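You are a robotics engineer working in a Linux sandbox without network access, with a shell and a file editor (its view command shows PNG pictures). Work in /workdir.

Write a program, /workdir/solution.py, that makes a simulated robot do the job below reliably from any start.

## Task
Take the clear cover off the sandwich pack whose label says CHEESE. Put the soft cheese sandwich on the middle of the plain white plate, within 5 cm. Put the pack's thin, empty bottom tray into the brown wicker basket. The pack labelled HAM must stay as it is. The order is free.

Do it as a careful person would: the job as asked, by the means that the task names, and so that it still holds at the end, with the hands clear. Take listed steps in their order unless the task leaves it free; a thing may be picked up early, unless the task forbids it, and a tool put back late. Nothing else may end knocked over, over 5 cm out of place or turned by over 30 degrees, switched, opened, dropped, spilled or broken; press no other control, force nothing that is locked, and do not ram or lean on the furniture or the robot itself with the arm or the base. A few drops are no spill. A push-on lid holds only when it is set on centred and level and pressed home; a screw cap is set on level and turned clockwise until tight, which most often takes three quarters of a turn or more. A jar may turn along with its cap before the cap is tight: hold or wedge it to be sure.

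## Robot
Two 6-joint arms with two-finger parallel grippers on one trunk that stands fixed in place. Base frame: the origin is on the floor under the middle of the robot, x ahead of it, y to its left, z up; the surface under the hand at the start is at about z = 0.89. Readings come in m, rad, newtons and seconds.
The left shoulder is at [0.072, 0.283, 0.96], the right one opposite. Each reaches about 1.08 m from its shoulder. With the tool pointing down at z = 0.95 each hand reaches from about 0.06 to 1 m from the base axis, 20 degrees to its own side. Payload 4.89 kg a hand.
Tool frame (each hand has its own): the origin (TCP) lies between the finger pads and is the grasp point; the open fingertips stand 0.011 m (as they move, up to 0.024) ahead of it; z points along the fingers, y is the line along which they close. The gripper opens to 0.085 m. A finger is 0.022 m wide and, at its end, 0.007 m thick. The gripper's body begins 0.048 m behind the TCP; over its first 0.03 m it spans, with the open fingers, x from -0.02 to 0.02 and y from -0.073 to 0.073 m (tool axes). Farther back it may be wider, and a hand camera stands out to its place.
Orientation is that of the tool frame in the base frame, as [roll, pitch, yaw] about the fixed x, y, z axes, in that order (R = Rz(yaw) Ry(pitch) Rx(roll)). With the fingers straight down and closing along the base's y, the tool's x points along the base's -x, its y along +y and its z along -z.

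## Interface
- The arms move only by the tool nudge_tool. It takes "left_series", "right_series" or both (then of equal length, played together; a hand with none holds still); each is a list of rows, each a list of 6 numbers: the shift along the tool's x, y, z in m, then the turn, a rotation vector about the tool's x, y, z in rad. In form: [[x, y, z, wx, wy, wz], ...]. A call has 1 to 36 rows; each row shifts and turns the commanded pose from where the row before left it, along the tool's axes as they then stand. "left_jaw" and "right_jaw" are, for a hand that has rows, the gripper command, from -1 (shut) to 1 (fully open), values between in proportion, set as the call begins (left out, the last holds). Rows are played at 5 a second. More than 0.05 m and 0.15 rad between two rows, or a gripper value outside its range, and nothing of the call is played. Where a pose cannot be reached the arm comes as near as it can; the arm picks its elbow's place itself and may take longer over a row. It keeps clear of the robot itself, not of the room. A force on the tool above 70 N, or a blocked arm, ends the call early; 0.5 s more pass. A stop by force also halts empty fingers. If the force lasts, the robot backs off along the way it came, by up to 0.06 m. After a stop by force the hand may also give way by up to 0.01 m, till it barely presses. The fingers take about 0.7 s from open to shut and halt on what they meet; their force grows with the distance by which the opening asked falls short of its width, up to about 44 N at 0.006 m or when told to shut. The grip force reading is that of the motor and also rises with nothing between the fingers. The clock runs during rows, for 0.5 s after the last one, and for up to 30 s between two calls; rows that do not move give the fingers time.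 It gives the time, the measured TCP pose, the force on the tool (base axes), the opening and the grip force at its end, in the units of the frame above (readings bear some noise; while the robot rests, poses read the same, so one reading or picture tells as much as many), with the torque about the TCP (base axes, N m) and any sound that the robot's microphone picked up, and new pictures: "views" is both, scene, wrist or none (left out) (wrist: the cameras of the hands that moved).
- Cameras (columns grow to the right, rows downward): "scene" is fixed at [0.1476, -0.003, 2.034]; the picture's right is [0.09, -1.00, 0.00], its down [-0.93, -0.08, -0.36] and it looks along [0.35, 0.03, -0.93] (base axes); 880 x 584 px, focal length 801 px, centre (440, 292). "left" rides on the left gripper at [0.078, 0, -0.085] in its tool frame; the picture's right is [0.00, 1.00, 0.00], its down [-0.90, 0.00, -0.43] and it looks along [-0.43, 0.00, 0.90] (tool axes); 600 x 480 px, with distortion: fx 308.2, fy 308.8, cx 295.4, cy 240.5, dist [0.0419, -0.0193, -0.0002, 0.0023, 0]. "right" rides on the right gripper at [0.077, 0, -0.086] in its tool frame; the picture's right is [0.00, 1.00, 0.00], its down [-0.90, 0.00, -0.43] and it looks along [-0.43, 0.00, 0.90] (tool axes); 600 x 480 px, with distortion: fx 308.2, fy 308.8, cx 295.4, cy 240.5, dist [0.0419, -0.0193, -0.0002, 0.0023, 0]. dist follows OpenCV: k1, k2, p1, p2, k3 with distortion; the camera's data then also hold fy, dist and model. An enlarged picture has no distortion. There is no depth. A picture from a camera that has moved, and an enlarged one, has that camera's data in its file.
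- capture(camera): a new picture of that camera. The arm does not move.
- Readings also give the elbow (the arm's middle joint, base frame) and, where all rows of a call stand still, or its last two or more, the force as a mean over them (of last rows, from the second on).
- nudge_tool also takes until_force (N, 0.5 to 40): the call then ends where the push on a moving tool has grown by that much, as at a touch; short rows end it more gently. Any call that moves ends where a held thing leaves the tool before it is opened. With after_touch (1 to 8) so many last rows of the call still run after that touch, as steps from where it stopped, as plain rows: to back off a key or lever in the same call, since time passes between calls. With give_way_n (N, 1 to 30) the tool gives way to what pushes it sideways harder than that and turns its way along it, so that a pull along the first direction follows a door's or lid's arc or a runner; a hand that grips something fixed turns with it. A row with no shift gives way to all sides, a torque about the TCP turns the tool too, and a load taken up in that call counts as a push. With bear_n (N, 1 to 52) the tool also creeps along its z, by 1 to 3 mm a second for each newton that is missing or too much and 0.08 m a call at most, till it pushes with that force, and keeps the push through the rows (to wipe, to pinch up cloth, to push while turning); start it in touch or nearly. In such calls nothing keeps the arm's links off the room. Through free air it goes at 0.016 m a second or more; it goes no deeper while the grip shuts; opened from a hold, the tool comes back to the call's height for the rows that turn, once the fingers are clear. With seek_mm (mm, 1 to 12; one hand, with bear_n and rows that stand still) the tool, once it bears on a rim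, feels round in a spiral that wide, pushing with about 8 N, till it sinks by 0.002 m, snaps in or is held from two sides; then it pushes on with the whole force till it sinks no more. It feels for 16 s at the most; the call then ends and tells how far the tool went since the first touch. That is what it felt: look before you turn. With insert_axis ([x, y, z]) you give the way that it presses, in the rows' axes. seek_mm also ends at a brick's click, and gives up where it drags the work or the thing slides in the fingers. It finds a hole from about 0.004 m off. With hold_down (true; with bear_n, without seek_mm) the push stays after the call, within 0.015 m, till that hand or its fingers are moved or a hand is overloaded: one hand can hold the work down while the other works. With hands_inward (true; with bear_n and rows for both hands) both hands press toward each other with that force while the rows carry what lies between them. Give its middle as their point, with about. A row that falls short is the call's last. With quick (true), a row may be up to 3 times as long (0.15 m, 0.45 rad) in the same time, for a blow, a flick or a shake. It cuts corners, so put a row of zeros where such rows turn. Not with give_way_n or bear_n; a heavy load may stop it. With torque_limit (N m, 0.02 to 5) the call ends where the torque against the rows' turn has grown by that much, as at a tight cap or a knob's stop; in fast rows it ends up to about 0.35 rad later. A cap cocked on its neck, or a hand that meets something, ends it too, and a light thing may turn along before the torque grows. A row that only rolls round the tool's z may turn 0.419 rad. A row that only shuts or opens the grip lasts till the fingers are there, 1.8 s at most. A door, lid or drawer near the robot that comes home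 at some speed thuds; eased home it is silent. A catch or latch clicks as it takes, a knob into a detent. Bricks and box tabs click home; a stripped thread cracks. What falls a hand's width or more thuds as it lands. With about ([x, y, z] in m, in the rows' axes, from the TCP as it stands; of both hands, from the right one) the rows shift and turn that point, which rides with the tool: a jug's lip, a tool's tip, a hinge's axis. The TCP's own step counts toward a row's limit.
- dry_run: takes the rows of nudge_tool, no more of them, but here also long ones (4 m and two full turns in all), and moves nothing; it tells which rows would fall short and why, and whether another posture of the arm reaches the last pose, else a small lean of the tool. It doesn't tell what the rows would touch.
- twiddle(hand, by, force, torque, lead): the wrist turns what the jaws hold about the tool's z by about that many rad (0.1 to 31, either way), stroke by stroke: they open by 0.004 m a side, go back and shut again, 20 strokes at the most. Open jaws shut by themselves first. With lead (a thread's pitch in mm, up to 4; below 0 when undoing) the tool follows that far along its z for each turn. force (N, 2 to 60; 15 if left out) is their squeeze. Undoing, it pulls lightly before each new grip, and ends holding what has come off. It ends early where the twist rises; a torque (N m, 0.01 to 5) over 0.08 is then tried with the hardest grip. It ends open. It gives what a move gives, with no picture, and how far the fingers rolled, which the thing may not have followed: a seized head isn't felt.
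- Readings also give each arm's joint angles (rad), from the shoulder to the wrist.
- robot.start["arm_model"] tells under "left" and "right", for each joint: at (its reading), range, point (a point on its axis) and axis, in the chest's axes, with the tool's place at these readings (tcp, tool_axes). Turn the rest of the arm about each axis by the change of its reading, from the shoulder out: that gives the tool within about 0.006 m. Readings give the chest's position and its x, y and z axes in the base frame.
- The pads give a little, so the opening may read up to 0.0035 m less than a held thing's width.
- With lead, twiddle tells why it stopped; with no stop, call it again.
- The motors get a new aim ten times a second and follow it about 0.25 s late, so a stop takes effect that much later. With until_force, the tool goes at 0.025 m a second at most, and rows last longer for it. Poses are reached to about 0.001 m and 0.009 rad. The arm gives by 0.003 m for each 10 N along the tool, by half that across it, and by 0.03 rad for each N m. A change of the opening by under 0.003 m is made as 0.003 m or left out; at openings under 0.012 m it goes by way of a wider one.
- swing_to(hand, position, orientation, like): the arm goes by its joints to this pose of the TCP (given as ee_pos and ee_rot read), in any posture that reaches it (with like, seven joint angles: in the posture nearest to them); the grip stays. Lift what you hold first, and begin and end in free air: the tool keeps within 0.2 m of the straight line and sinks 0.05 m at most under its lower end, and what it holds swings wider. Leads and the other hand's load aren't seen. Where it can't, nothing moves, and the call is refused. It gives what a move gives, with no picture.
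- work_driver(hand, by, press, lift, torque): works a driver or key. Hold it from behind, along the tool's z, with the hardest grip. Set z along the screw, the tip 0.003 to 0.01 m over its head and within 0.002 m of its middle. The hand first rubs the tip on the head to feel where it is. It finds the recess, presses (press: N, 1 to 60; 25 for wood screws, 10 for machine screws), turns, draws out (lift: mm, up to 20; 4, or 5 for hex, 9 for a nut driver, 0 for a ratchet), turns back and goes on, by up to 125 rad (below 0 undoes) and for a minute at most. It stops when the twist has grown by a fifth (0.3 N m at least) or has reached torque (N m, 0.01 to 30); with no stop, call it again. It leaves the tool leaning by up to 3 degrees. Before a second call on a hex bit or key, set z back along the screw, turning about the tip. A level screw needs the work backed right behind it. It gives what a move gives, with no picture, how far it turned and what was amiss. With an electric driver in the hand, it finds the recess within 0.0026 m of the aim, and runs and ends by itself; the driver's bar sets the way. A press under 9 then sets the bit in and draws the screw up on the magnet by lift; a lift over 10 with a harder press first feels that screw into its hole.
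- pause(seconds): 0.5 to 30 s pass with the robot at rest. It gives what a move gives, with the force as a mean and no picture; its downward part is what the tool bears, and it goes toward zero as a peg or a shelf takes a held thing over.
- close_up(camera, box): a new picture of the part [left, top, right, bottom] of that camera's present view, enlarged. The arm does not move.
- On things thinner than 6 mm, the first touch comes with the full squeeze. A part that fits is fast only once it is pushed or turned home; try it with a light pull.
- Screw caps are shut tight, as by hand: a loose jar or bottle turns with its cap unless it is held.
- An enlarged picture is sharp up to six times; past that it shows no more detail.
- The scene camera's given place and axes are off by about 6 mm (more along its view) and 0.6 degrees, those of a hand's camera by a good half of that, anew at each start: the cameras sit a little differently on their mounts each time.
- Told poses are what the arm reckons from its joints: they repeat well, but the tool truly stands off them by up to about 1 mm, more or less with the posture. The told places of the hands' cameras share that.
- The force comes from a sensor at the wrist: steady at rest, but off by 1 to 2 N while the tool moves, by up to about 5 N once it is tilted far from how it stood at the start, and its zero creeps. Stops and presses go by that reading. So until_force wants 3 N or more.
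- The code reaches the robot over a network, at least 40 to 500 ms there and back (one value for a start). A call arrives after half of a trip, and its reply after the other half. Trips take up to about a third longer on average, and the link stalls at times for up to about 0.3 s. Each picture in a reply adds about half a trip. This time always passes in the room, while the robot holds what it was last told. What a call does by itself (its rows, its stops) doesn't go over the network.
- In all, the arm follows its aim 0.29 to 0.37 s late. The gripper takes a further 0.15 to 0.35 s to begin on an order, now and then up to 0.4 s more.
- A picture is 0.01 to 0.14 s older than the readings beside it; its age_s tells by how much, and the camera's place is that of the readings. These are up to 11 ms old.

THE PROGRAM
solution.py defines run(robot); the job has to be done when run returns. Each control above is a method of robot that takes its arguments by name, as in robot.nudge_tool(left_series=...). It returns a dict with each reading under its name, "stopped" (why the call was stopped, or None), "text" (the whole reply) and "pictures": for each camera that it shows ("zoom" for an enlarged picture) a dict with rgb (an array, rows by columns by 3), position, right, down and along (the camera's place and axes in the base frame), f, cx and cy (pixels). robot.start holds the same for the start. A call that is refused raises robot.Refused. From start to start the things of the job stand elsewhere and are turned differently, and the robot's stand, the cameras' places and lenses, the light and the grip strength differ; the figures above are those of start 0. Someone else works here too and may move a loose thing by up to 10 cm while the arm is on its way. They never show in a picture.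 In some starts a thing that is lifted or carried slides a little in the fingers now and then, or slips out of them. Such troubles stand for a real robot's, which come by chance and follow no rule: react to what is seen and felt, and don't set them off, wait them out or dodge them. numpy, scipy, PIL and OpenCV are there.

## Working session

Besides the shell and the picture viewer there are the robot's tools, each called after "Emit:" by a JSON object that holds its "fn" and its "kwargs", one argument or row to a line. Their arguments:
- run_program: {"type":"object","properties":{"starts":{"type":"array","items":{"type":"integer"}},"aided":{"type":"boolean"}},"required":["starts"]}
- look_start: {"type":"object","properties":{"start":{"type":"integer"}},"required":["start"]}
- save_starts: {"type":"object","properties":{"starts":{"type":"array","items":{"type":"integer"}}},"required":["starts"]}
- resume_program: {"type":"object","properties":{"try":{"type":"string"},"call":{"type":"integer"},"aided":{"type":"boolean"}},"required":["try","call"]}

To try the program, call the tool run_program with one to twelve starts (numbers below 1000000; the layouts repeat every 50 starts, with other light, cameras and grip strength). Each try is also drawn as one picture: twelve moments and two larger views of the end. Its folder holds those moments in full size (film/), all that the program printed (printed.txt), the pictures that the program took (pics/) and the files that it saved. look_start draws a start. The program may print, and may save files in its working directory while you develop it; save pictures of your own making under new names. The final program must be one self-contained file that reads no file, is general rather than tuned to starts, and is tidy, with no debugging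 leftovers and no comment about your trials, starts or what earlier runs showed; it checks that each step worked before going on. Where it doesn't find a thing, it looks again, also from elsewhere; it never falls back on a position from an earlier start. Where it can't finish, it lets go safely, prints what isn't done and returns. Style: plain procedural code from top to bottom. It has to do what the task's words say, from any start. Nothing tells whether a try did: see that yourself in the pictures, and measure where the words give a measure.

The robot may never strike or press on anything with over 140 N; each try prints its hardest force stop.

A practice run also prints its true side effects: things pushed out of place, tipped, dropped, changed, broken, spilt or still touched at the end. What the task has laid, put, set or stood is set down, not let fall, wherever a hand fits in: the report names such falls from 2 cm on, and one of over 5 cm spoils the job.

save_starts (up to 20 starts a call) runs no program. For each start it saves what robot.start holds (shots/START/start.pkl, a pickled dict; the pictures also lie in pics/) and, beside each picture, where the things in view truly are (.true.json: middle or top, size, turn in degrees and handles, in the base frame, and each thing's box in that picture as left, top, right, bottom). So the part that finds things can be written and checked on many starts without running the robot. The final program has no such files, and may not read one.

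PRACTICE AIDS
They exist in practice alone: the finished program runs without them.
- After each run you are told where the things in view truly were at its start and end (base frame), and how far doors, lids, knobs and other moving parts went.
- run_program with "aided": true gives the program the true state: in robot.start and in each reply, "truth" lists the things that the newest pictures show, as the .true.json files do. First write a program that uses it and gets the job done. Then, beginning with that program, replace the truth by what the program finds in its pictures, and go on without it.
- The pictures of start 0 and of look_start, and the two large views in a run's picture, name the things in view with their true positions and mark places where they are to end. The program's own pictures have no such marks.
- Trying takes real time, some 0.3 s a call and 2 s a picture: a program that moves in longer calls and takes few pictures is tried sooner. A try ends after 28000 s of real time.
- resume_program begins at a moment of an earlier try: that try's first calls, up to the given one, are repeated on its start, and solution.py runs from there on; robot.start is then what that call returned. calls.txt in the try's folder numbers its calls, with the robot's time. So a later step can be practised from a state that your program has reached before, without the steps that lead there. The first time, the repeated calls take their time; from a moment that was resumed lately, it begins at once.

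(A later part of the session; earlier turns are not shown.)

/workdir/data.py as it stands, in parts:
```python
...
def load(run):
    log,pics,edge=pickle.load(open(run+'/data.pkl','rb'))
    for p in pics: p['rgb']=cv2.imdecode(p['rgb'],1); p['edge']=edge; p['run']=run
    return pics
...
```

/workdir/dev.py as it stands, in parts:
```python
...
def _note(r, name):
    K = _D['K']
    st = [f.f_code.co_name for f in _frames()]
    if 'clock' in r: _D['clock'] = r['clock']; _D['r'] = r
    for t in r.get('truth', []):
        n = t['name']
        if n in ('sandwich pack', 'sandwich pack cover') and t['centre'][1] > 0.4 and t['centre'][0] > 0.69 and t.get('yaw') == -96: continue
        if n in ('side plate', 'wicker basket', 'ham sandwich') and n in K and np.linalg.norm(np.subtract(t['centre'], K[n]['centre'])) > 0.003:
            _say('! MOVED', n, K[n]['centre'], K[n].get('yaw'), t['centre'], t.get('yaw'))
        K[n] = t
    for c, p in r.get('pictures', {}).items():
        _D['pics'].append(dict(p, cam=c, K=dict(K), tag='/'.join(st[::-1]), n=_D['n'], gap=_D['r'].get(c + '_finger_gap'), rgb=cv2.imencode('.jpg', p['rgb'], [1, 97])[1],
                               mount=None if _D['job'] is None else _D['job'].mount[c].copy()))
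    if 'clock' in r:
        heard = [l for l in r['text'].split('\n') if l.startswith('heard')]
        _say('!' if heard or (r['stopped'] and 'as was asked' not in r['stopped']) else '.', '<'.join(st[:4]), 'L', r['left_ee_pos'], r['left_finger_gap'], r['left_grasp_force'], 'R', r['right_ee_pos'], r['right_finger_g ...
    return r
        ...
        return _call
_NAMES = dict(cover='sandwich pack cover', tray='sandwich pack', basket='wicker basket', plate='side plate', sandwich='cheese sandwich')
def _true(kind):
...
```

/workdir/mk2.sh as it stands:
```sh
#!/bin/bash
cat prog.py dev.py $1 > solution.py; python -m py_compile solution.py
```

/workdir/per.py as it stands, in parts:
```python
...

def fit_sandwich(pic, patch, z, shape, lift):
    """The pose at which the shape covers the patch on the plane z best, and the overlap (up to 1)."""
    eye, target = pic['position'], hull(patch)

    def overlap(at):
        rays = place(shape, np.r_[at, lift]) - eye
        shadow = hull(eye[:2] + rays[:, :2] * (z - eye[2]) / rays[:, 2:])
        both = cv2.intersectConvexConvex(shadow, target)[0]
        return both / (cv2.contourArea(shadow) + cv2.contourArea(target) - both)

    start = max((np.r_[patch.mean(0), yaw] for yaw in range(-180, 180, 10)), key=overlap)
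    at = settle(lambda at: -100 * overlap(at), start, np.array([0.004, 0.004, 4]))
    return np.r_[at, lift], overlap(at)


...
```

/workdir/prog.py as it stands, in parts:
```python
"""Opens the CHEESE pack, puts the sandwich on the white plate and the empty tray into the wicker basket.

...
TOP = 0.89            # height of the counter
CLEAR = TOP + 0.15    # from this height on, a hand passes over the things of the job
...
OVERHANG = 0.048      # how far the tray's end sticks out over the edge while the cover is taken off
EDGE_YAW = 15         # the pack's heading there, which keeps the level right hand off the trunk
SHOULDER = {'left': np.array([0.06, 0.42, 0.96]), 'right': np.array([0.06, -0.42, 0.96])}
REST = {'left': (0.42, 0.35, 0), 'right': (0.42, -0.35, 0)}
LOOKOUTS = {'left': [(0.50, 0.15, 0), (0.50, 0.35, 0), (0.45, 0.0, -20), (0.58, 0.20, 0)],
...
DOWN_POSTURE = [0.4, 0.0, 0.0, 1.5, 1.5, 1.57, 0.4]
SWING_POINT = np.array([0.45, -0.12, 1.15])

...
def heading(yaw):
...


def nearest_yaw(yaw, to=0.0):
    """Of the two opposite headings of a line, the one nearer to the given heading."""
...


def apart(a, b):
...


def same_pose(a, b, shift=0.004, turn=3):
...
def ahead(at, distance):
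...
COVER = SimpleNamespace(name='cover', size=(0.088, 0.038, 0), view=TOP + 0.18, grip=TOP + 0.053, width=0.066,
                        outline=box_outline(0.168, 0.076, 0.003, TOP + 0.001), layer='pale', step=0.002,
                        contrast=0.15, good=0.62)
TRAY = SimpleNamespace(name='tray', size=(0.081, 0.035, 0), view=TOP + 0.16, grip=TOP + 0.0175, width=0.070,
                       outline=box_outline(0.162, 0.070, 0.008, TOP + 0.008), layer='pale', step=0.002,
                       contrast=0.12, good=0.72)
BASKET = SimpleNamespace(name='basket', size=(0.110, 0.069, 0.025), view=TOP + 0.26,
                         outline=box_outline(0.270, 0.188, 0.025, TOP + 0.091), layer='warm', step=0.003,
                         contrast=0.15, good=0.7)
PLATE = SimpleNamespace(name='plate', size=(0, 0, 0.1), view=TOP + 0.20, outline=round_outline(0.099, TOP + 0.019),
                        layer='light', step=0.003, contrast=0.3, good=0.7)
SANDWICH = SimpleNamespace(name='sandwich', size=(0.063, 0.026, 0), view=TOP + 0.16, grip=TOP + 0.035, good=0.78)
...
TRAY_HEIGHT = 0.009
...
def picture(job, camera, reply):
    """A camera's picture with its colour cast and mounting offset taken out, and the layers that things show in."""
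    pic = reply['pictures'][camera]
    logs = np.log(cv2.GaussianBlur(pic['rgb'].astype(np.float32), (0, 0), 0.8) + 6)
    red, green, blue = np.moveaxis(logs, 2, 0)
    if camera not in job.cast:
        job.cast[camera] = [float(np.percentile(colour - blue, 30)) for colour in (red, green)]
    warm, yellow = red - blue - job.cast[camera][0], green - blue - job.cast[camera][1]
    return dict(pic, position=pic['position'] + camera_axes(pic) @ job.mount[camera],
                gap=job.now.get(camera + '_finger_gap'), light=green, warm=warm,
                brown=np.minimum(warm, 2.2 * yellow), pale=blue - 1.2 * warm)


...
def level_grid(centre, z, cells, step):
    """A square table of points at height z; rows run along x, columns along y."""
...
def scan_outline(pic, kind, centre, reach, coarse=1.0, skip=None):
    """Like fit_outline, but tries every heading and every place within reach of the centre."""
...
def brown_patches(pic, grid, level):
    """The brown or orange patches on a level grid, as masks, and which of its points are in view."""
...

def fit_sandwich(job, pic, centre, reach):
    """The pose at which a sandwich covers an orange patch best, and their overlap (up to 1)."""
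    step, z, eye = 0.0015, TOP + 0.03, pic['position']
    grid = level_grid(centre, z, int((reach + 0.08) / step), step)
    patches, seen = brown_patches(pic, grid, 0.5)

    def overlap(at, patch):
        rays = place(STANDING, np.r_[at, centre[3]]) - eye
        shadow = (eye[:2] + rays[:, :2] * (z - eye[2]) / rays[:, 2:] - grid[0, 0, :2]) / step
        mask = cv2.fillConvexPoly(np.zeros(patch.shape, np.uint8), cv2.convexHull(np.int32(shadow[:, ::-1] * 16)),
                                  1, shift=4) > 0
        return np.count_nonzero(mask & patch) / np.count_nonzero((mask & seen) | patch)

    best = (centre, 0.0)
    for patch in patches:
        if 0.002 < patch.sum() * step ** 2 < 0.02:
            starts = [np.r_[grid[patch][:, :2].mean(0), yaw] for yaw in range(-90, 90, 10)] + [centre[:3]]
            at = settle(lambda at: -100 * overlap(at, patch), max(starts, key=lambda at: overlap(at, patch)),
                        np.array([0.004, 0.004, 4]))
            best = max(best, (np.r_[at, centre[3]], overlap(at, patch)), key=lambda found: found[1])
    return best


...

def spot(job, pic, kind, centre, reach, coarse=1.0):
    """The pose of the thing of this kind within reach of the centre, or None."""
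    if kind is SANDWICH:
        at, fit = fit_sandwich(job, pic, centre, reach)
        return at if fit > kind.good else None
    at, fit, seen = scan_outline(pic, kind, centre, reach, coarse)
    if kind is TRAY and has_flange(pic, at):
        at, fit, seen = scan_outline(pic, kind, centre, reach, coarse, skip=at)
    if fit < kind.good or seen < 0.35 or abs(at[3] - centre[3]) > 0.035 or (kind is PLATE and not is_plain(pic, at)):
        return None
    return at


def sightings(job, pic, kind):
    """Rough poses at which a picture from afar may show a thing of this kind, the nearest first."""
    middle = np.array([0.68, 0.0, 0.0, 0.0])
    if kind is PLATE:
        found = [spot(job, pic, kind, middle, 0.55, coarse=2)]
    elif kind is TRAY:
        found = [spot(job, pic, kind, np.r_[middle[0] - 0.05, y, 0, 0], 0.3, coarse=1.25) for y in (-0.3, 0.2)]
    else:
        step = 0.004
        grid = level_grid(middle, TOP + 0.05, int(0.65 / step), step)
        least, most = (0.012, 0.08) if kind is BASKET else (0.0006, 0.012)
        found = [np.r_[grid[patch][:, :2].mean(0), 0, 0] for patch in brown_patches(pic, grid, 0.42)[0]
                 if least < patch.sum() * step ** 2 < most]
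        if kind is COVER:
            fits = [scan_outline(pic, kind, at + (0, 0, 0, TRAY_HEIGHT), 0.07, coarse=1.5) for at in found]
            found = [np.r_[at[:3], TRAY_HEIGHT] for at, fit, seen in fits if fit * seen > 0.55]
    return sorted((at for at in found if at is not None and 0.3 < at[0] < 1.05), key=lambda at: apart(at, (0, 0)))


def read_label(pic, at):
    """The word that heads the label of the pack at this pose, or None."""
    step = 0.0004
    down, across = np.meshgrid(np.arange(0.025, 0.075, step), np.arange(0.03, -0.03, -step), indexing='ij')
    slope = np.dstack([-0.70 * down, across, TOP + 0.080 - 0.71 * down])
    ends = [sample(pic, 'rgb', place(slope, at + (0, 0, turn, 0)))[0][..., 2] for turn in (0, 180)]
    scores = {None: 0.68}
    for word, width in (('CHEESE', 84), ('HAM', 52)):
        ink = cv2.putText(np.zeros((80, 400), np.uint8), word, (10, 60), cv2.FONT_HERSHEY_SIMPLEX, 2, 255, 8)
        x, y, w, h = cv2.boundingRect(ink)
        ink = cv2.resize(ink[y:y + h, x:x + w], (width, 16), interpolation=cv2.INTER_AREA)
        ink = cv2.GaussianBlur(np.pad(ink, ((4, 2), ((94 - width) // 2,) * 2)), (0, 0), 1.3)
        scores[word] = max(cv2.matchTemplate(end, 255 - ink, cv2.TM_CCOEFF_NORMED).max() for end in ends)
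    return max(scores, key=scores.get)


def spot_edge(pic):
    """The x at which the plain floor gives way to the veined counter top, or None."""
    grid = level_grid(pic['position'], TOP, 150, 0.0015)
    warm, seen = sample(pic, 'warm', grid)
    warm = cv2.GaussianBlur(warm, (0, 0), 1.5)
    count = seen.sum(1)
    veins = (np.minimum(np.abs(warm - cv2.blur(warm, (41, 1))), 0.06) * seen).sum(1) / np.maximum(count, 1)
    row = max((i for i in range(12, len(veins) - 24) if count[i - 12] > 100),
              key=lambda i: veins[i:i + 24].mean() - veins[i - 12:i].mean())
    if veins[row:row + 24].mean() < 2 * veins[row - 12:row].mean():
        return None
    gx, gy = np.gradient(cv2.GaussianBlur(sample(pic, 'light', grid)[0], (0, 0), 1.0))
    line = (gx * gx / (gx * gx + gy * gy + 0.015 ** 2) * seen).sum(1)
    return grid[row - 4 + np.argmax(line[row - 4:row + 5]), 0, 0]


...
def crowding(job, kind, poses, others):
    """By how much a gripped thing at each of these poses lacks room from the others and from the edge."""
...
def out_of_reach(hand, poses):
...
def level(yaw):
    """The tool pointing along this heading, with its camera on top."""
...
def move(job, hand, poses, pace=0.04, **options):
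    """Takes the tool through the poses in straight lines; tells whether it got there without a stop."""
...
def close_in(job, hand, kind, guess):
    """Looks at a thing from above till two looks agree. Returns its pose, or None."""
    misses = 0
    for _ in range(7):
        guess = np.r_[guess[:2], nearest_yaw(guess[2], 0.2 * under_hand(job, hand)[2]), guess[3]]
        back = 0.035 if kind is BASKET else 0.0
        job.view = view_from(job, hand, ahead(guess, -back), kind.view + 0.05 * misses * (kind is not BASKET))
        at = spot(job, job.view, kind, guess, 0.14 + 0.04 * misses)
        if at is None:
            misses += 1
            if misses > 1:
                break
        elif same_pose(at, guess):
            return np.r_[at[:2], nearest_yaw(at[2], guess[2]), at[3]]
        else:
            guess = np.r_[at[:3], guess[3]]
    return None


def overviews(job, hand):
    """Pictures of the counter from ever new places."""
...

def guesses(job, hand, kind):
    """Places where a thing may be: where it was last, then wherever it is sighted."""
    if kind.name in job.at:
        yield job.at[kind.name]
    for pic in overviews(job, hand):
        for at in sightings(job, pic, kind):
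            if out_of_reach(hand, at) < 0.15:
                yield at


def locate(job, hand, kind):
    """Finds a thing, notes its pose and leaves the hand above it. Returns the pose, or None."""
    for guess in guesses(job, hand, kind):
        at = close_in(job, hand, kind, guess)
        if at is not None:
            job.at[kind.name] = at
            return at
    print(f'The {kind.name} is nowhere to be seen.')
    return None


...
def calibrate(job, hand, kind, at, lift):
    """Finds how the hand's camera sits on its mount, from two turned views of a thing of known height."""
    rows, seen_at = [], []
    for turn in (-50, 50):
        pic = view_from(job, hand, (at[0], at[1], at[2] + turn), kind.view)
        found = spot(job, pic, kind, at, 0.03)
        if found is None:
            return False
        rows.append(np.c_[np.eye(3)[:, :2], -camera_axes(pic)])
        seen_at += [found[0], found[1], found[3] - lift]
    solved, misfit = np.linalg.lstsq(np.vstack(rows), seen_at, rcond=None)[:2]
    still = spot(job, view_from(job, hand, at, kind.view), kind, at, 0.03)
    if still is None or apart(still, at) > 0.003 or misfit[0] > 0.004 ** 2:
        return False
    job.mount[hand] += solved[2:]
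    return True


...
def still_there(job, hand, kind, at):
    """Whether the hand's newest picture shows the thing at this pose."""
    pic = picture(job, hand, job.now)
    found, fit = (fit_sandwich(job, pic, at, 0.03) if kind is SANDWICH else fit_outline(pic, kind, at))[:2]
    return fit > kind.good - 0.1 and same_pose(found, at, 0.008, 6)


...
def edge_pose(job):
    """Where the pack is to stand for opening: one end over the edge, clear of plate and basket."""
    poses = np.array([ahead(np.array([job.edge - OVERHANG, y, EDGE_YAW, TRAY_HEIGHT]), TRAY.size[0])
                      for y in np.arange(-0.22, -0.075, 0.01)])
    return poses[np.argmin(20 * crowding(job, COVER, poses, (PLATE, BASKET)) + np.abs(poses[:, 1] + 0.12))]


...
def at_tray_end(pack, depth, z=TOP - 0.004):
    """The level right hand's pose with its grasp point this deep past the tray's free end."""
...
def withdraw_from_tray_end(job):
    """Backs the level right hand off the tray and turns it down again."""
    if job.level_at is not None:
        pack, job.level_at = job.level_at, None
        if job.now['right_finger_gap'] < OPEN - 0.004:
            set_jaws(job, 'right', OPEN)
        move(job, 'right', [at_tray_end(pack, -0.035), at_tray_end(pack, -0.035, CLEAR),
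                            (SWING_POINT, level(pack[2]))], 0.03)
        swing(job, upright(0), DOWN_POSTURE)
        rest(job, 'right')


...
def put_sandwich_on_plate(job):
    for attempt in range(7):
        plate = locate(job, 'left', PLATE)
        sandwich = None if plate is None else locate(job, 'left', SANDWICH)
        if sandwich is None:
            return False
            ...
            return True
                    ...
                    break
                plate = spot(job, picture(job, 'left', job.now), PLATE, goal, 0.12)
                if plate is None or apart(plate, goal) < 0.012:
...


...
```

```bash
cd /workdir; python - <<'EOF'
import re
s=open('prog.py').read()
s=s.replace('''def fit_sandwich(job, pic, centre, reach):
    """The pose at which a sandwich covers an orange patch best, and their overlap (up to 1)."""''','''def fit_sandwich(pic, centre, reach):
    """The pose at which a sandwich covers an orange patch best, and their overlap (up to 1)."""''')
s=s.replace('''        return np.count_nonzero(mask & patch) / np.count_nonzero((mask & seen) | patch)
''','''        hidden = max(np.count_nonzero(mask & ~seen) - 0.3 * np.count_nonzero(mask), 0)
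        return np.count_nonzero(mask & patch) / (np.count_nonzero((mask & seen) | patch) + hidden)
''')
s=s.replace('fit_sandwich(job, pic','fit_sandwich(pic')
s=s.replace('def spot(job, pic','def spot(pic').replace('spot(job, pic,','spot(pic,').replace('spot(job, job.view','spot(job.view').replace('spot(job, view_from','spot(view_from').replace('spot(job, picture','spot(picture')
s=s.replace('def sightings(job, pic','def sightings(pic').replace('sightings(job, pic','sightings(pic')
open('prog.py','w').write(s)
EOF
grep -n 'spot(' prog.py
cat > ds2.py <<'EOF'
from data import *
import glob, importlib, warnings
from types import SimpleNamespace
import prog as P
np.set_printoptions(precision=4, suppress=True, linewidth=200)
NAMES = dict(cover='sandwich pack cover', tray='sandwich pack', basket='wicker basket', plate='side plate', sandwich='cheese sandwich')
def true(K, kind):
    t = K.get(NAMES[kind.name])
    if t is None: return None
    yaw = t.get('yaw', 0) + (90 if kind.name in ('cover', 'tray') else 0); c = np.array(t['centre'][:2])
    if 'corners' in t:
        q = np.array(t['corners']); d = max(q[0] - q[1], q[1] - q[2], key=np.linalg.norm); yaw = np.degrees(np.arctan2(d[1], d[0])); c = q.mean(0)[:2]
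    if kind.name == 'cover': c = c + 0.004 * P.heading(yaw)
    return np.r_[c, P.nearest_yaw(yaw), 0]
def pics(runs, want=lambda p: True):
    for pat in runs:
      for r in sorted(glob.glob('runs/' + pat)):
        log, PP, _ = pickle.load(open(r + '/data.pkl', 'rb'))[:3]
        job = SimpleNamespace(cast={}, mount={}, now={})
        for p in PP:
            c = p['cam']; p['run'] = r[5:]
            if c in job.cast and not want(p): continue
            p['rgb'] = cv2.imdecode(p['rgb'], 1)
            job.mount[c] = np.zeros(3) if p['mount'] is None else p['mount']
            job.now = {c + '_finger_gap': p['gap']}
            q = P.picture(job, c, dict(pictures={c: p}))
            if want(p): yield q
def lab(a,t):
    a=np.clip(a,0,255).astype(np.uint8)
    if a.ndim==2: a=np.dstack([a]*3)
    a=np.ascontiguousarray(a); s=a.shape[1]/600
    cv2.putText(a,t,(3,int(25*s)+3),0,0.9*s,(255,255,0),max(1,int(2*s))); return a
EOF
cat > t8.py <<'EOF'
from ds2 import *
for p in pics(['029_*','030_*'], lambda p: 'put_sandwich' in p['tag'] and p['cam']=='left'):
    T=true(p['K'],P.SANDWICH)
    if T is None or P.apart(T,p['position'])>0.13: continue
    T[3]=p['K']['cheese sandwich']['centre'][2]-0.915+0.009
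    g=T+(0.004,-0.003,3,0)
    near='grasp' in p['tag']
    at,fit=P.fit_sandwich(p,g,0.03 if near else 0.14)
    print(p['run'],p['n'],p['tag'][-28:],'z %.3f'%p['position'][2],'fit %.2f'%fit,'err %.1f %.1f %.1f'%(*(1000*(at-T)[:2]),P.nearest_yaw(at[2]-T[2])))
EOF
python t8.py
```

```text
249:def spot(pic, kind, centre, reach, coarse=1.0):
266:        found = [spot(pic, kind, middle, 0.55, coarse=2)]
268:        found = [spot(pic, kind, np.r_[middle[0] - 0.05, y, 0, 0], 0.3, coarse=1.25) for y in (-0.3, 0.2)]
465:        at = spot(job.view, kind, guess, 0.14 + 0.04 * misses)
510:        at = spot(pic, kind, job.at[kind.name], 0.11) if fit < 0.6 or seen < 0.2 else None
520:        found = spot(pic, kind, at, 0.03)
526:    still = spot(view_from(job, hand, at, kind.view), kind, at, 0.03)
723:def cover_spot(job):
740:            goal, high = cover_spot(job), COVER.grip + TRAY_HEIGHT + 0.072
783:                plate = spot(picture(job, 'left', job.now), PLATE, goal, 0.12)
796:def rising_spot(job, tray, basket):
809:        seen = spot(pic, BASKET, basket, 0.12)
839:        rise = rising_spot(job, tray, basket)
029_start0 50 ose_in/view_from/travel/move z 1.129 fit 0.95 err -2.5 -1.6 1.4
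029_start0 51 sandwich_on_plate/grasp/move z 1.053 fit 0.93 err -2.9 -2.1 3.6
029_start0 52 ch_on_plate/grasp/lower/move z 1.013 fit 0.92 err -2.2 -2.5 -2.7
029_start0 58 sandwich_on_plate/carry/move z 1.037 fit 0.86 err -1.1 -2.0 -1.4
029_start0 63 ose_in/view_from/travel/move z 1.168 fit 0.94 err -3.0 -0.6 -0.7
029_start0 64 ose_in/view_from/travel/move z 1.129 fit 0.93 err -2.5 -1.6 0.9
029_start1 50 ose_in/view_from/travel/move z 1.133 fit 0.95 err -2.1 -1.3 1.6
029_start1 51 sandwich_on_plate/grasp/move z 1.055 fit 0.94 err -3.4 -1.3 3.6
029_start1 52 ch_on_plate/grasp/lower/move z 1.015 fit 0.90 err -2.7 -0.6 4.0
029_start1 58 sandwich_on_plate/carry/move z 1.041 fit 0.86 err -4.2 1.5 6.0
029_start1 63 ose_in/view_from/travel/move z 1.171 fit 0.93 err -3.5 -0.6 0.5
029_start1 64 ose_in/view_from/travel/move z 1.131 fit 0.92 err -2.5 -1.2 1.3
029_start2 50 ose_in/view_from/travel/move z 1.139 fit 0.94 err -5.0 -1.0 0.0
029_start2 51 ose_in/view_from/travel/move z 1.139 fit 0.94 err -4.7 -1.0 0.5
029_start2 52 sandwich_on_plate/grasp/move z 1.062 fit 0.93 err -6.7 -1.8 -2.8
029_start2 53 ch_on_plate/grasp/lower/move z 1.023 fit 0.92 err -4.4 -2.5 -3.7
029_start2 59 sandwich_on_plate/carry/move z 1.050 fit 0.90 err -4.6 4.7 6.3
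029_start2 64 ose_in/view_from/travel/move z 1.178 fit 0.93 err -5.2 -0.6 0.8
029_start2 65 ose_in/view_from/travel/move z 1.139 fit 0.93 err -5.1 -1.6 0.7
029_start6 58 ose_in/view_from/travel/move z 1.126 fit 0.96 err -4.5 -0.4 1.8
029_start6 59 ose_in/view_from/travel/move z 1.128 fit 0.95 err -5.3 -0.9 2.2
029_start6 60 sandwich_on_plate/grasp/move z 1.051 fit 0.94 err -4.5 -0.5 4.3
029_start6 61 ch_on_plate/grasp/lower/move z 1.011 fit 0.91 err -1.4 0.9 4.7
029_start6 67 sandwich_on_plate/carry/move z 1.038 fit 0.83 err -4.7 1.6 3.2
029_start6 72 ose_in/view_from/travel/move z 1.165 fit 0.93 err -3.9 -0.5 -0.1
029_start6 73 ose_in/view_from/travel/move z 1.127 fit 0.93 err -4.0 -0.9 1.6
030_start10 49 ose_in/view_from/travel/move z 1.135 fit 0.95 err -3.5 0.4 1.7
030_start10 50 ose_in/view_from/travel/move z 1.136 fit 0.95 err -2.9 0.4 1.2
030_start10 51 sandwich_on_plate/grasp/move z 1.060 fit 0.94 err -3.0 0.5 1.9
030_start10 52 ch_on_plate/grasp/lower/move z 1.019 fit 0.93 err -0.6 0.0 -2.7
030_start10 58 sandwich_on_plate/carry/move z 1.048 fit 0.91 err -0.6 3.7 1.8
030_start10 63 ose_in/view_from/travel/move z 1.176 fit 0.93 err -3.3 0.9 1.0
030_start10 64 ose_in/view_from/travel/move z 1.136 fit 0.93 err -2.7 0.1 -1.5
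030_start11 49 ose_in/view_from/travel/move z 1.126 fit 0.95 err -3.7 -0.9 1.5
030_start11 50 sandwich_on_plate/grasp/move z 1.051 fit 0.94 err -4.6 -1.4 2.9
030_start11 51 ch_on_plate/grasp/lower/move z 1.011 fit 0.92 err -4.5 -1.0 -0.9
030_start11 58 sandwich_on_plate/carry/move z 1.036 fit 0.77 err -5.8 4.0 9.1
030_start11 63 ose_in/view_from/travel/move z 1.166 fit 0.93 err -3.8 -0.3 -0.3
030_start11 64 ose_in/view_from/travel/move z 1.127 fit 0.92 err -2.6 -1.2 0.6
030_start12 49 ose_in/view_from/travel/move z 1.140 fit 0.98 err 193.7 -219.1 -78.1
030_start12 53 ose_in/view_from/travel/move z 1.137 fit 0.91 err -2.5 -1.5 -2.9
030_start12 54 ose_in/view_from/travel/move z 1.138 fit 0.98 err 192.6 -218.2 -77.8
030_start12 58 ose_in/view_from/travel/move z 1.136 fit 0.95 err -3.6 -2.4 -0.8
030_start12 59 ose_in/view_from/travel/move z 1.137 fit 0.98 err 193.0 -217.9 -78.2
030_start12 60 sandwich_on_plate/grasp/move z 1.062 fit 0.94 err -2.8 -2.7 2.3
030_start12 61 ch_on_plate/grasp/lower/move z 1.022 fit 0.93 err 0.0 -2.4 -2.0
030_start12 67 sandwich_on_plate/carry/move z 1.049 fit 0.92 err 0.2 0.7 2.1
030_start12 72 ose_in/view_from/travel/move z 1.178 fit 0.94 err -2.8 -1.3 -0.4
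030_start12 73 ose_in/view_from/travel/move z 1.137 fit 0.93 err -3.6 -1.7 2.1
030_start13 48 ose_in/view_from/travel/move z 1.130 fit 0.95 err -2.4 -0.1 1.7
030_start13 49 sandwich_on_plate/grasp/move z 1.054 fit 0.94 err -2.0 -0.1 3.1
030_start13 50 ch_on_plate/grasp/lower/move z 1.015 fit 0.91 err -1.0 -1.7 -3.5
030_start13 57 sandwich_on_plate/carry/move z 1.039 fit 0.82 err -2.8 4.0 7.1
030_start13 62 ose_in/view_from/travel/move z 1.169 fit 0.92 err -2.6 0.7 -1.7
030_start13 63 ose_in/view_from/travel/move z 1.131 fit 0.91 err -3.6 -0.4 0.8
030_start18 59 ose_in/view_from/travel/move z 1.137 fit 0.94 err -3.8 0.1 1.7
030_start18 60 ose_in/view_from/travel/move z 1.137 fit 0.94 err -5.3 -0.3 1.0
030_start18 61 sandwich_on_plate/grasp/move z 1.060 fit 0.93 err -5.1 0.1 1.6
030_start18 62 ch_on_plate/grasp/lower/move z 1.020 fit 0.90 err -4.8 0.4 2.4
030_start18 68 sandwich_on_plate/carry/move z 1.046 fit 0.89 err -3.3 1.5 1.3
030_start18 73 ose_in/view_from/travel/move z 1.177 fit 0.92 err -5.3 -0.9 -1.4
030_start18 74 ose_in/view_from/travel/move z 1.136 fit 0.91 err -3.8 -1.0 0.3
030_start20 48 ose_in/view_from/travel/move z 1.136 fit 0.95 err -4.4 -0.8 1.0
030_start20 49 ose_in/view_from/travel/move z 1.134 fit 0.95 err -5.1 -1.4 1.8
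030_start20 50 sandwich_on_plate/grasp/move z 1.058 fit 0.94 err -5.6 -2.0 2.6
030_start20 51 ch_on_plate/grasp/lower/move z 1.019 fit 0.92 err -2.9 -2.8 -3.6
030_start20 57 sandwich_on_plate/carry/move z 1.046 fit 0.89 err -5.6 5.9 11.1
030_start20 62 ose_in/view_from/travel/move z 1.175 fit 0.92 err -5.2 -0.9 -0.2
030_start20 63 ose_in/view_from/travel/move z 1.134 fit 0.92 err -4.3 -1.2 -0.3
030_start3 48 ose_in/view_from/travel/move z 1.133 fit 0.98 err 145.7 -188.8 37.1
030_start3 52 ose_in/view_from/travel/move z 1.133 fit 0.98 err 114.0 -229.5 37.3
030_start3 53 ose_in/view_from/travel/move z 1.132 fit 0.98 err 141.6 -194.9 38.9
030_start3 57 ose_in/view_from/travel/move z 1.134 fit 0.94 err -2.4 1.2 -0.7
030_start3 58 ose_in/view_from/travel/move z 1.132 fit 0.98 err 142.1 -195.1 38.0
030_start3 69 ose_in/view_from/travel/move z 1.133 fit 0.94 err -2.9 1.4 0.1
030_start3 77 ose_in/view_from/travel/move z 1.132 fit 0.94 err -3.6 1.3 -1.5
030_start3 78 ose_in/view_from/travel/move z 1.133 fit 0.98 err 142.6 -194.4 38.8
030_start3 95 ose_in/view_from/travel/move z 1.132 fit 0.94 err -2.7 1.1 -0.8
030_start3 96 ose_in/view_from/travel/move z 1.133 fit 0.98 err 141.4 -195.5 37.7
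030_start4 51 ose_in/view_from/travel/move z 1.130 fit 0.94 err -5.2 -0.2 1.8
030_start4 55 ose_in/view_from/travel/move z 1.129 fit 0.92 err -4.3 0.2 -2.1
030_start4 56 ose_in/view_from/travel/move z 1.131 fit 0.94 err -5.0 0.0 2.0
030_start4 62 ose_in/view_from/travel/move z 1.130 fit 0.94 err -4.4 -0.2 -0.5
030_start4 63 ose_in/view_from/travel/move z 1.131 fit 0.94 err -4.1 -0.2 0.2
030_start4 70 ose_in/view_from/travel/move z 1.130 fit 0.94 err -4.5 0.5 0.2
030_start4 71 ose_in/view_from/travel/move z 1.131 fit 0.94 err -3.8 0.1 1.8
030_start4 77 ose_in/view_from/travel/move z 1.130 fit 0.94 err -4.3 0.3 -0.3
030_start4 78 ose_in/view_from/travel/move z 1.131 fit 0.94 err -5.0 -0.0 2.2
030_start4 84 ose_in/view_from/travel/move z 1.131 fit 0.94 err -5.1 -0.2 -0.8
030_start4 85 ose_in/view_from/travel/move z 1.130 fit 0.94 err -3.7 0.4 1.3
030_start4 92 ose_in/view_from/travel/move z 1.130 fit 0.94 err -4.1 0.1 -0.3
030_start4 93 ose_in/view_from/travel/move z 1.131 fit 0.94 err -3.7 0.0 1.8
030_start5 52 ose_in/view_from/travel/move z 1.137 fit 0.94 err -3.0 -0.8 1.7
030_start5 53 ose_in/view_from/travel/move z 1.137 fit 0.94 err -3.6 -1.0 1.5
030_start5 54 sandwich_on_plate/grasp/move z 1.061 fit 0.93 err -4.3 -1.3 1.2
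030_start5 55 ch_on_plate/grasp/lower/move z 1.021 fit 0.91 err -1.5 -0.2 -0.3
030_start5 61 sandwich_on_plate/carry/move z 1.046 fit 0.90 err -3.7 3.9 6.7
030_start5 66 ose_in/view_from/travel/move z 1.177 fit 0.92 err -5.1 0.2 1.0
030_start5 67 ose_in/view_from/travel/move z 1.137 fit 0.92 err -4.1 -0.7 -0.8
030_start7 49 ose_in/view_from/travel/move z 1.133 fit 0.97 err 161.8 -227.5 30.1
030_start7 53 ose_in/view_from/travel/move z 1.132 fit 0.90 err -4.1 2.1 -3.2
030_start7 54 ose_in/view_from/travel/move z 1.133 fit 0.95 err -5.3 0.4 1.1
030_start7 62 ose_in/view_from/travel/move z 1.132 fit 0.94 err -5.1 1.4 -0.5
030_start7 63 ose_in/view_from/travel/move z 1.132 fit 0.97 err 160.7 -226.8 31.4
030_start7 72 ose_in/view_from/travel/move z 1.132 fit 0.94 err -5.0 1.1 1.4
030_start7 73 ose_in/view_from/travel/move z 1.132 fit 0.98 err 161.3 -224.9 31.2
030_start7 79 ose_in/view_from/travel/move z 1.133 fit 0.94 err -5.2 1.0 0.1
030_start7 80 ose_in/view_from/travel/move z 1.133 fit 0.97 err 158.4 -227.2 28.0
030_start7 88 ose_in/view_from/travel/move z 1.132 fit 0.94 err -4.8 1.2 0.2
030_start7 89 ose_in/view_from/travel/move z 1.133 fit 0.97 err 159.3 -226.6 28.7
030_start7 98 ose_in/view_from/travel/move z 1.133 fit 0.94 err -5.5 0.8 -0.9
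030_start7 99 ose_in/view_from/travel/move z 1.133 fit 0.98 err 159.7 -226.7 29.8
030_start9 50 ose_in/view_from/travel/move z 1.134 fit 0.95 err -2.4 -0.3 2.0
030_start9 51 sandwich_on_plate/grasp/move z 1.057 fit 0.93 err -2.6 -0.5 0.1
030_start9 52 ch_on_plate/grasp/lower/move z 1.018 fit 0.92 err -1.2 -1.3 -3.6
030_start9 54 ose_in/view_from/travel/move z 1.132 fit 0.95 err -2.3 -0.3 0.9
030_start9 55 sandwich_on_plate/grasp/move z 1.058 fit 0.93 err -2.3 -0.3 1.4
030_start9 56 ch_on_plate/grasp/lower/move z 1.017 fit 0.90 err -0.5 0.5 2.1
030_start9 62 sandwich_on_plate/carry/move z 1.045 fit 0.86 err -1.4 2.1 2.5
030_start9 67 ose_in/view_from/travel/move z 1.173 fit 0.93 err -2.2 1.0 -0.5
030_start9 68 ose_in/view_from/travel/move z 1.133 fit 0.92 err -2.5 0.3 0.4
```

```bash
cd /workdir; python - <<'EOF'
s=open('prog.py').read()
old=s[s.index("        mask = cv2.fillConvexPoly"):s.index("    best = (centre, 0.0)")]
new='''        hull = cv2.convexHull(np.int32(shadow[:, ::-1] * 16))
        mask = (cv2.fillConvexPoly(np.zeros(patch.shape, np.uint8), hull, 1, shift=4) > 0) & seen
        hidden = max(0.7 * cv2.contourArea(hull) / 16 ** 2 - np.count_nonzero(mask), 0)
        return np.count_nonzero(mask & patch) / (np.count_nonzero(mask | patch) + hidden)

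'''
s=s.replace(old,new)
s=s.replace("            best = max(best, (np.r_[at, centre[3]], overlap(at, patch)), key=lambda found: found[1])\n    return best","            found.append((np.r_[at, centre[3]], overlap(at, patch)))\n    return max(found, key=lambda fit: fit[1] - apart(fit[0], centre))")
s=s.replace("    best = (centre, 0.0)\n","    found = [(centre, 0.0)]\n")
open('prog.py','w').write(s)
EOF
python t8.py > t8.out; awk '{print $3, $7}' t8.out | sort | uniq -c; awk '$9>12||$9<-12' t8.out
```

```text
      3 ch_on_plate/grasp/lower/move 0.90
      3 ch_on_plate/grasp/lower/move 0.91
      5 ch_on_plate/grasp/lower/move 0.92
      2 ch_on_plate/grasp/lower/move 0.93
      1 ose_in/view_from/travel/move 0.90
      3 ose_in/view_from/travel/move 0.91
     11 ose_in/view_from/travel/move 0.92
     11 ose_in/view_from/travel/move 0.93
     38 ose_in/view_from/travel/move 0.94
     18 ose_in/view_from/travel/move 0.95
      1 ose_in/view_from/travel/move 0.96
      1 sandwich_on_plate/carry/move 0.79
      1 sandwich_on_plate/carry/move 0.84
      1 sandwich_on_plate/carry/move 0.85
      3 sandwich_on_plate/carry/move 0.88
      2 sandwich_on_plate/carry/move 0.90
      3 sandwich_on_plate/carry/move 0.91
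      1 sandwich_on_plate/carry/move 0.92
      6 sandwich_on_plate/grasp/move 0.93
      7 sandwich_on_plate/grasp/move 0.94
```

```bash
cd /workdir; python - <<'EOF'
s=open('prog.py').read()
def rep(a,b,n=1):
    global s
    assert s.count(a)>=1,a
    s=s.replace(a,b)
rep("EDGE_YAW = 15         # the pack's heading there, which keeps the level right hand off the trunk\n","")
rep("REST = {'left': (0.42, 0.35, 0), 'right': (0.42, -0.35, 0)}","REST = {'left': (0.38, 0.48, 0), 'right': (0.38, -0.48, 0)}\nOTHER = {'left': 'right', 'right': 'left'}")
rep('''    poses = np.array([ahead(np.array([job.edge - OVERHANG, y, EDGE_YAW, TRAY_HEIGHT]), TRAY.size[0])
                      for y in np.arange(-0.22, -0.075, 0.01)])
    return poses[np.argmin(20 * crowding(job, COVER, poses, (PLATE, BASKET)) + np.abs(poses[:, 1] + 0.12))]''',
'''    poses = np.array([(job.edge - OVERHANG + TRAY.size[0], y, 0, TRAY_HEIGHT) for y in np.arange(-0.19, -0.02, 0.01)])
    return poses[np.argmin(20 * crowding(job, COVER, poses, (PLATE, BASKET)) + np.abs(poses[:, 1] - job.home[1]))]''')
rep('''        move(job, 'right', [at_tray_end(pack, -0.035), at_tray_end(pack, -0.035, CLEAR),
                            (SWING_POINT, level(pack[2]))], 0.03)''','''        move(job, 'right', [at_tray_end(pack, -0.035, job.now['right_ee_pos'][2]), at_tray_end(pack, -0.035, CLEAR),
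                            (SWING_POINT, level(pack[2]))], 0.03)''')
old=s[s.index("def sightings("):s.index("def read_label(")]
new='''def sightings(pic, kind, centre, reach):
    """Rough poses near the centre at which a picture from afar may show a thing of this kind, the nearest first."""
    centre = np.r_[centre[:2], 0, 0]
    found = []
    if kind in (PLATE, TRAY, COVER):
        found.append(spot(pic, kind, centre, reach, coarse=2 if kind is PLATE else 1.25))
    if kind in (BASKET, SANDWICH, COVER):
        step = 0.004
        grid = level_grid(centre, TOP + 0.05, int((reach + 0.15) / step), step)
        least, most = (0.012, 0.08) if kind is BASKET else (0.0006, 0.012)
        for patch in brown_patches(pic, grid, 0.42)[0]:
            if least < patch.sum() * step ** 2 < most:
                at = np.r_[grid[patch][:, :2].mean(0), 0, 0]
                if kind is COVER:
                    at, fit, seen = scan_outline(pic, kind, at + (0, 0, 0, TRAY_HEIGHT), 0.07, coarse=1.5)
                found.append(at if kind is not COVER or fit * seen > 0.55 else None)
    found = [np.r_[at[:3], 0] for at in found if at is not None and apart(at, centre) < reach and 0.3 < at[0] < 1.05]
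    return sorted(found, key=lambda at: apart(at, centre))


'''
s=s.replace(old,new)
old=s[s.index("def guesses("):s.index("def locate(")]
new='''def guesses(job, hand, kind):
    """Places where a thing may be: where it was last, then wherever it is sighted round there or, at first, anywhere."""
    last = job.at.get(kind.name)
    if last is not None:
        yield last
    for pic in overviews(job, hand):
        for at in sightings(pic, kind, MIDDLE, 0.7) if last is None else sightings(pic, kind, last, 0.3):
            if out_of_reach(hand, at) < 0.15 and apart(at, job.now[OTHER[hand] + '_ee_pos']) > 0.2:
                yield at


'''
s=s.replace(old,new)
rep("SWING_POINT = np","MIDDLE = np.array([0.62, 0.0])\nSWING_POINT = np")
rep("return fit > kind.good - 0.1 and same_pose(found, at, 0.008, 6)","return fit > kind.good - 0.1 and same_pose(found, at, 0.008, 10 if kind is SANDWICH else 5)")
rep('''    row = max((i for i in range(12, len(veins) - 24) if count[i - 12] > 100),
              key=lambda i: veins[i:i + 24].mean() - veins[i - 12:i].mean())
    if veins''','''    row = max((i for i in range(12, len(veins) - 24) if count[i - 12] > 100),
              key=lambda i: veins[i:i + 24].mean() - veins[i - 12:i].mean(), default=None)
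    if row is None or veins''')
rep("for attempt in range(7):","for _ in range(7):")
open('prog.py','w').write(s)
EOF
cat > t9.py <<'EOF'
from ds2 import *
import time,json
for s in range(40):
    st=pickle.load(open(f'shots/{s}/start.pkl','rb'))
    job = SimpleNamespace(cast={}, mount={c:np.zeros(3) for c in ('scene','left','right')}, now=st)
    K={}
    for f in glob.glob(f'shots/{s}/pics/*.true.json'):
        d=json.load(open(f)); d=d if isinstance(d,list) else d.get('things',d)
        for t in d:
            if not (t['name'].startswith('sandwich pack') and t['centre'][1]>0.3): K[t['name']]=t
    out=[]
    t0=time.process_time()
    pic=P.picture(job,'scene',st)
    for kind in (P.COVER,P.PLATE,P.BASKET):
        T=true(K,kind if kind is not P.COVER else P.TRAY)
        f=P.sightings(pic,kind,P.MIDDLE,0.7)
        out.append(kind.name+' '+','.join('%.0f'%(1000*P.apart(a,T)) for a in f))
    print(s,out,'%.1f s'%(time.process_time()-t0))
EOF
python t9.py
```

```text
0 ['cover 9,9', 'plate 2', 'basket 127'] 1.0 s
1 ['cover 12,12,605', 'plate 12', 'basket 12'] 1.0 s
2 ['cover 13,610,612', 'plate 10', 'basket 10'] 1.1 s
3 ['cover 2,2,593', 'plate 4', 'basket 16'] 1.0 s
4 ['cover 15,14,590', 'plate 10', 'basket 19'] 1.1 s
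5 ['cover 5,5,592', 'plate 7', 'basket 23'] 1.0 s
6 ['cover 19,574,575', 'plate 23', 'basket 29'] 1.1 s
7 ['cover 7,599,600', 'plate 5', 'basket 16'] 1.2 s
8 ['cover 603,608,776,806', 'plate 12', 'basket 25'] 1.0 s
9 ['cover 11,595,595', 'plate 12', 'basket 22'] 1.0 s
10 ['cover 6,602,602', 'plate 6', 'basket 10'] 1.1 s
11 ['cover 10,12,600', 'plate 23', 'basket 20'] 1.0 s
12 ['cover 10,598,603,785,793', 'plate 8', 'basket 1'] 1.1 s
13 ['cover 10,600,602', 'plate 6', 'basket 19'] 1.2 s
14 ['cover 27,621,622', 'plate 21', 'basket 13'] 1.2 s
15 ['cover 6,6,604', 'plate 4', 'basket 13'] 1.0 s
16 ['cover 8,585,587', 'plate 13', 'basket 17'] 1.1 s
17 ['cover 6,596,597', 'plate 8', 'basket 27'] 1.1 s
18 ['cover 9,607,609', 'plate ', 'basket 28'] 1.0 s
19 ['cover 12,9,618', 'plate 15', 'basket 63'] 1.1 s
20 ['cover 594,842,844', 'plate 16', 'basket 3'] 1.1 s
21 ['cover 11,587,590', 'plate 14', 'basket 22'] 1.1 s
22 ['cover 10,10,592', 'plate 13', 'basket 18'] 1.0 s
23 ['cover 78,613', 'plate 3', 'basket 18'] 1.1 s
24 ['cover 13,608,609', 'plate 10', 'basket 22'] 1.3 s
25 ['cover 12,585,587', 'plate 13', 'basket 24'] 1.2 s
26 ['cover 9,601,604', 'plate 8', 'basket 1'] 1.1 s
27 ['cover 12,597,600', 'plate 12', 'basket 1'] 1.0 s
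28 ['cover 14,584,586,729,773', 'plate 16', 'basket 25'] 1.1 s
29 ['cover 7,588,589,735', 'plate ', 'basket 19'] 1.2 s
30 ['cover 4,604,607', 'plate 2', 'basket 72'] 1.0 s
31 ['cover 12,11,605', 'plate 10', 'basket 2'] 1.1 s
32 ['cover 6,597,599,792,792', 'plate 9', 'basket 16'] 1.1 s
33 ['cover 5,596,596', 'plate 7', 'basket 1'] 0.9 s
34 ['cover 12,12,591', 'plate 13', 'basket 24'] 1.0 s
35 ['cover 9,613', 'plate 15', 'basket 22'] 1.0 s
36 ['cover 8,8,609', 'plate 6', 'basket 4'] 1.1 s
37 ['cover 1,1,594', 'plate 9', 'basket 23'] 1.2 s
38 ['cover 7,6,589', 'plate 10', 'basket 21'] 1.1 s
39 ['cover 12,13,595', 'plate 12', 'basket 4'] 1.1 s
```

```bash
cd /workdir; sed -i 's/MIDDLE = np.array(\[0.62, 0.0\])/MIDDLE = np.array([0.64, -0.02])/; s/sightings(pic, kind, MIDDLE, 0.7)/sightings(pic, kind, MIDDLE, 0.6)/' prog.py; sed -i 's/P.MIDDLE,0.7/P.MIDDLE,0.6/' t9.py; python t9.py | awk 'NR==9||NR==13||NR==19||NR==21||NR==24||NR==29||NR==30||NR==33'; ./mk2.sh
```

```text
8 ['cover 603,608', 'plate 12', 'basket 25'] 0.9 s
12 ['cover 10,598,603', 'plate 8', 'basket 1'] 0.9 s
18 ['cover 9,607,609', 'plate ', 'basket 28'] 0.9 s
20 ['cover 594', 'plate 16', 'basket 3'] 0.9 s
23 ['cover 78,613', 'plate 3', 'basket 18'] 0.8 s
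28 ['cover 14,584,586', 'plate 16', 'basket 25'] 1.0 s
29 ['cover 7,588,589', 'plate ', 'basket 19'] 1.1 s
32 ['cover 6,597,599', 'plate 9', 'basket 16'] 1.0 s
```

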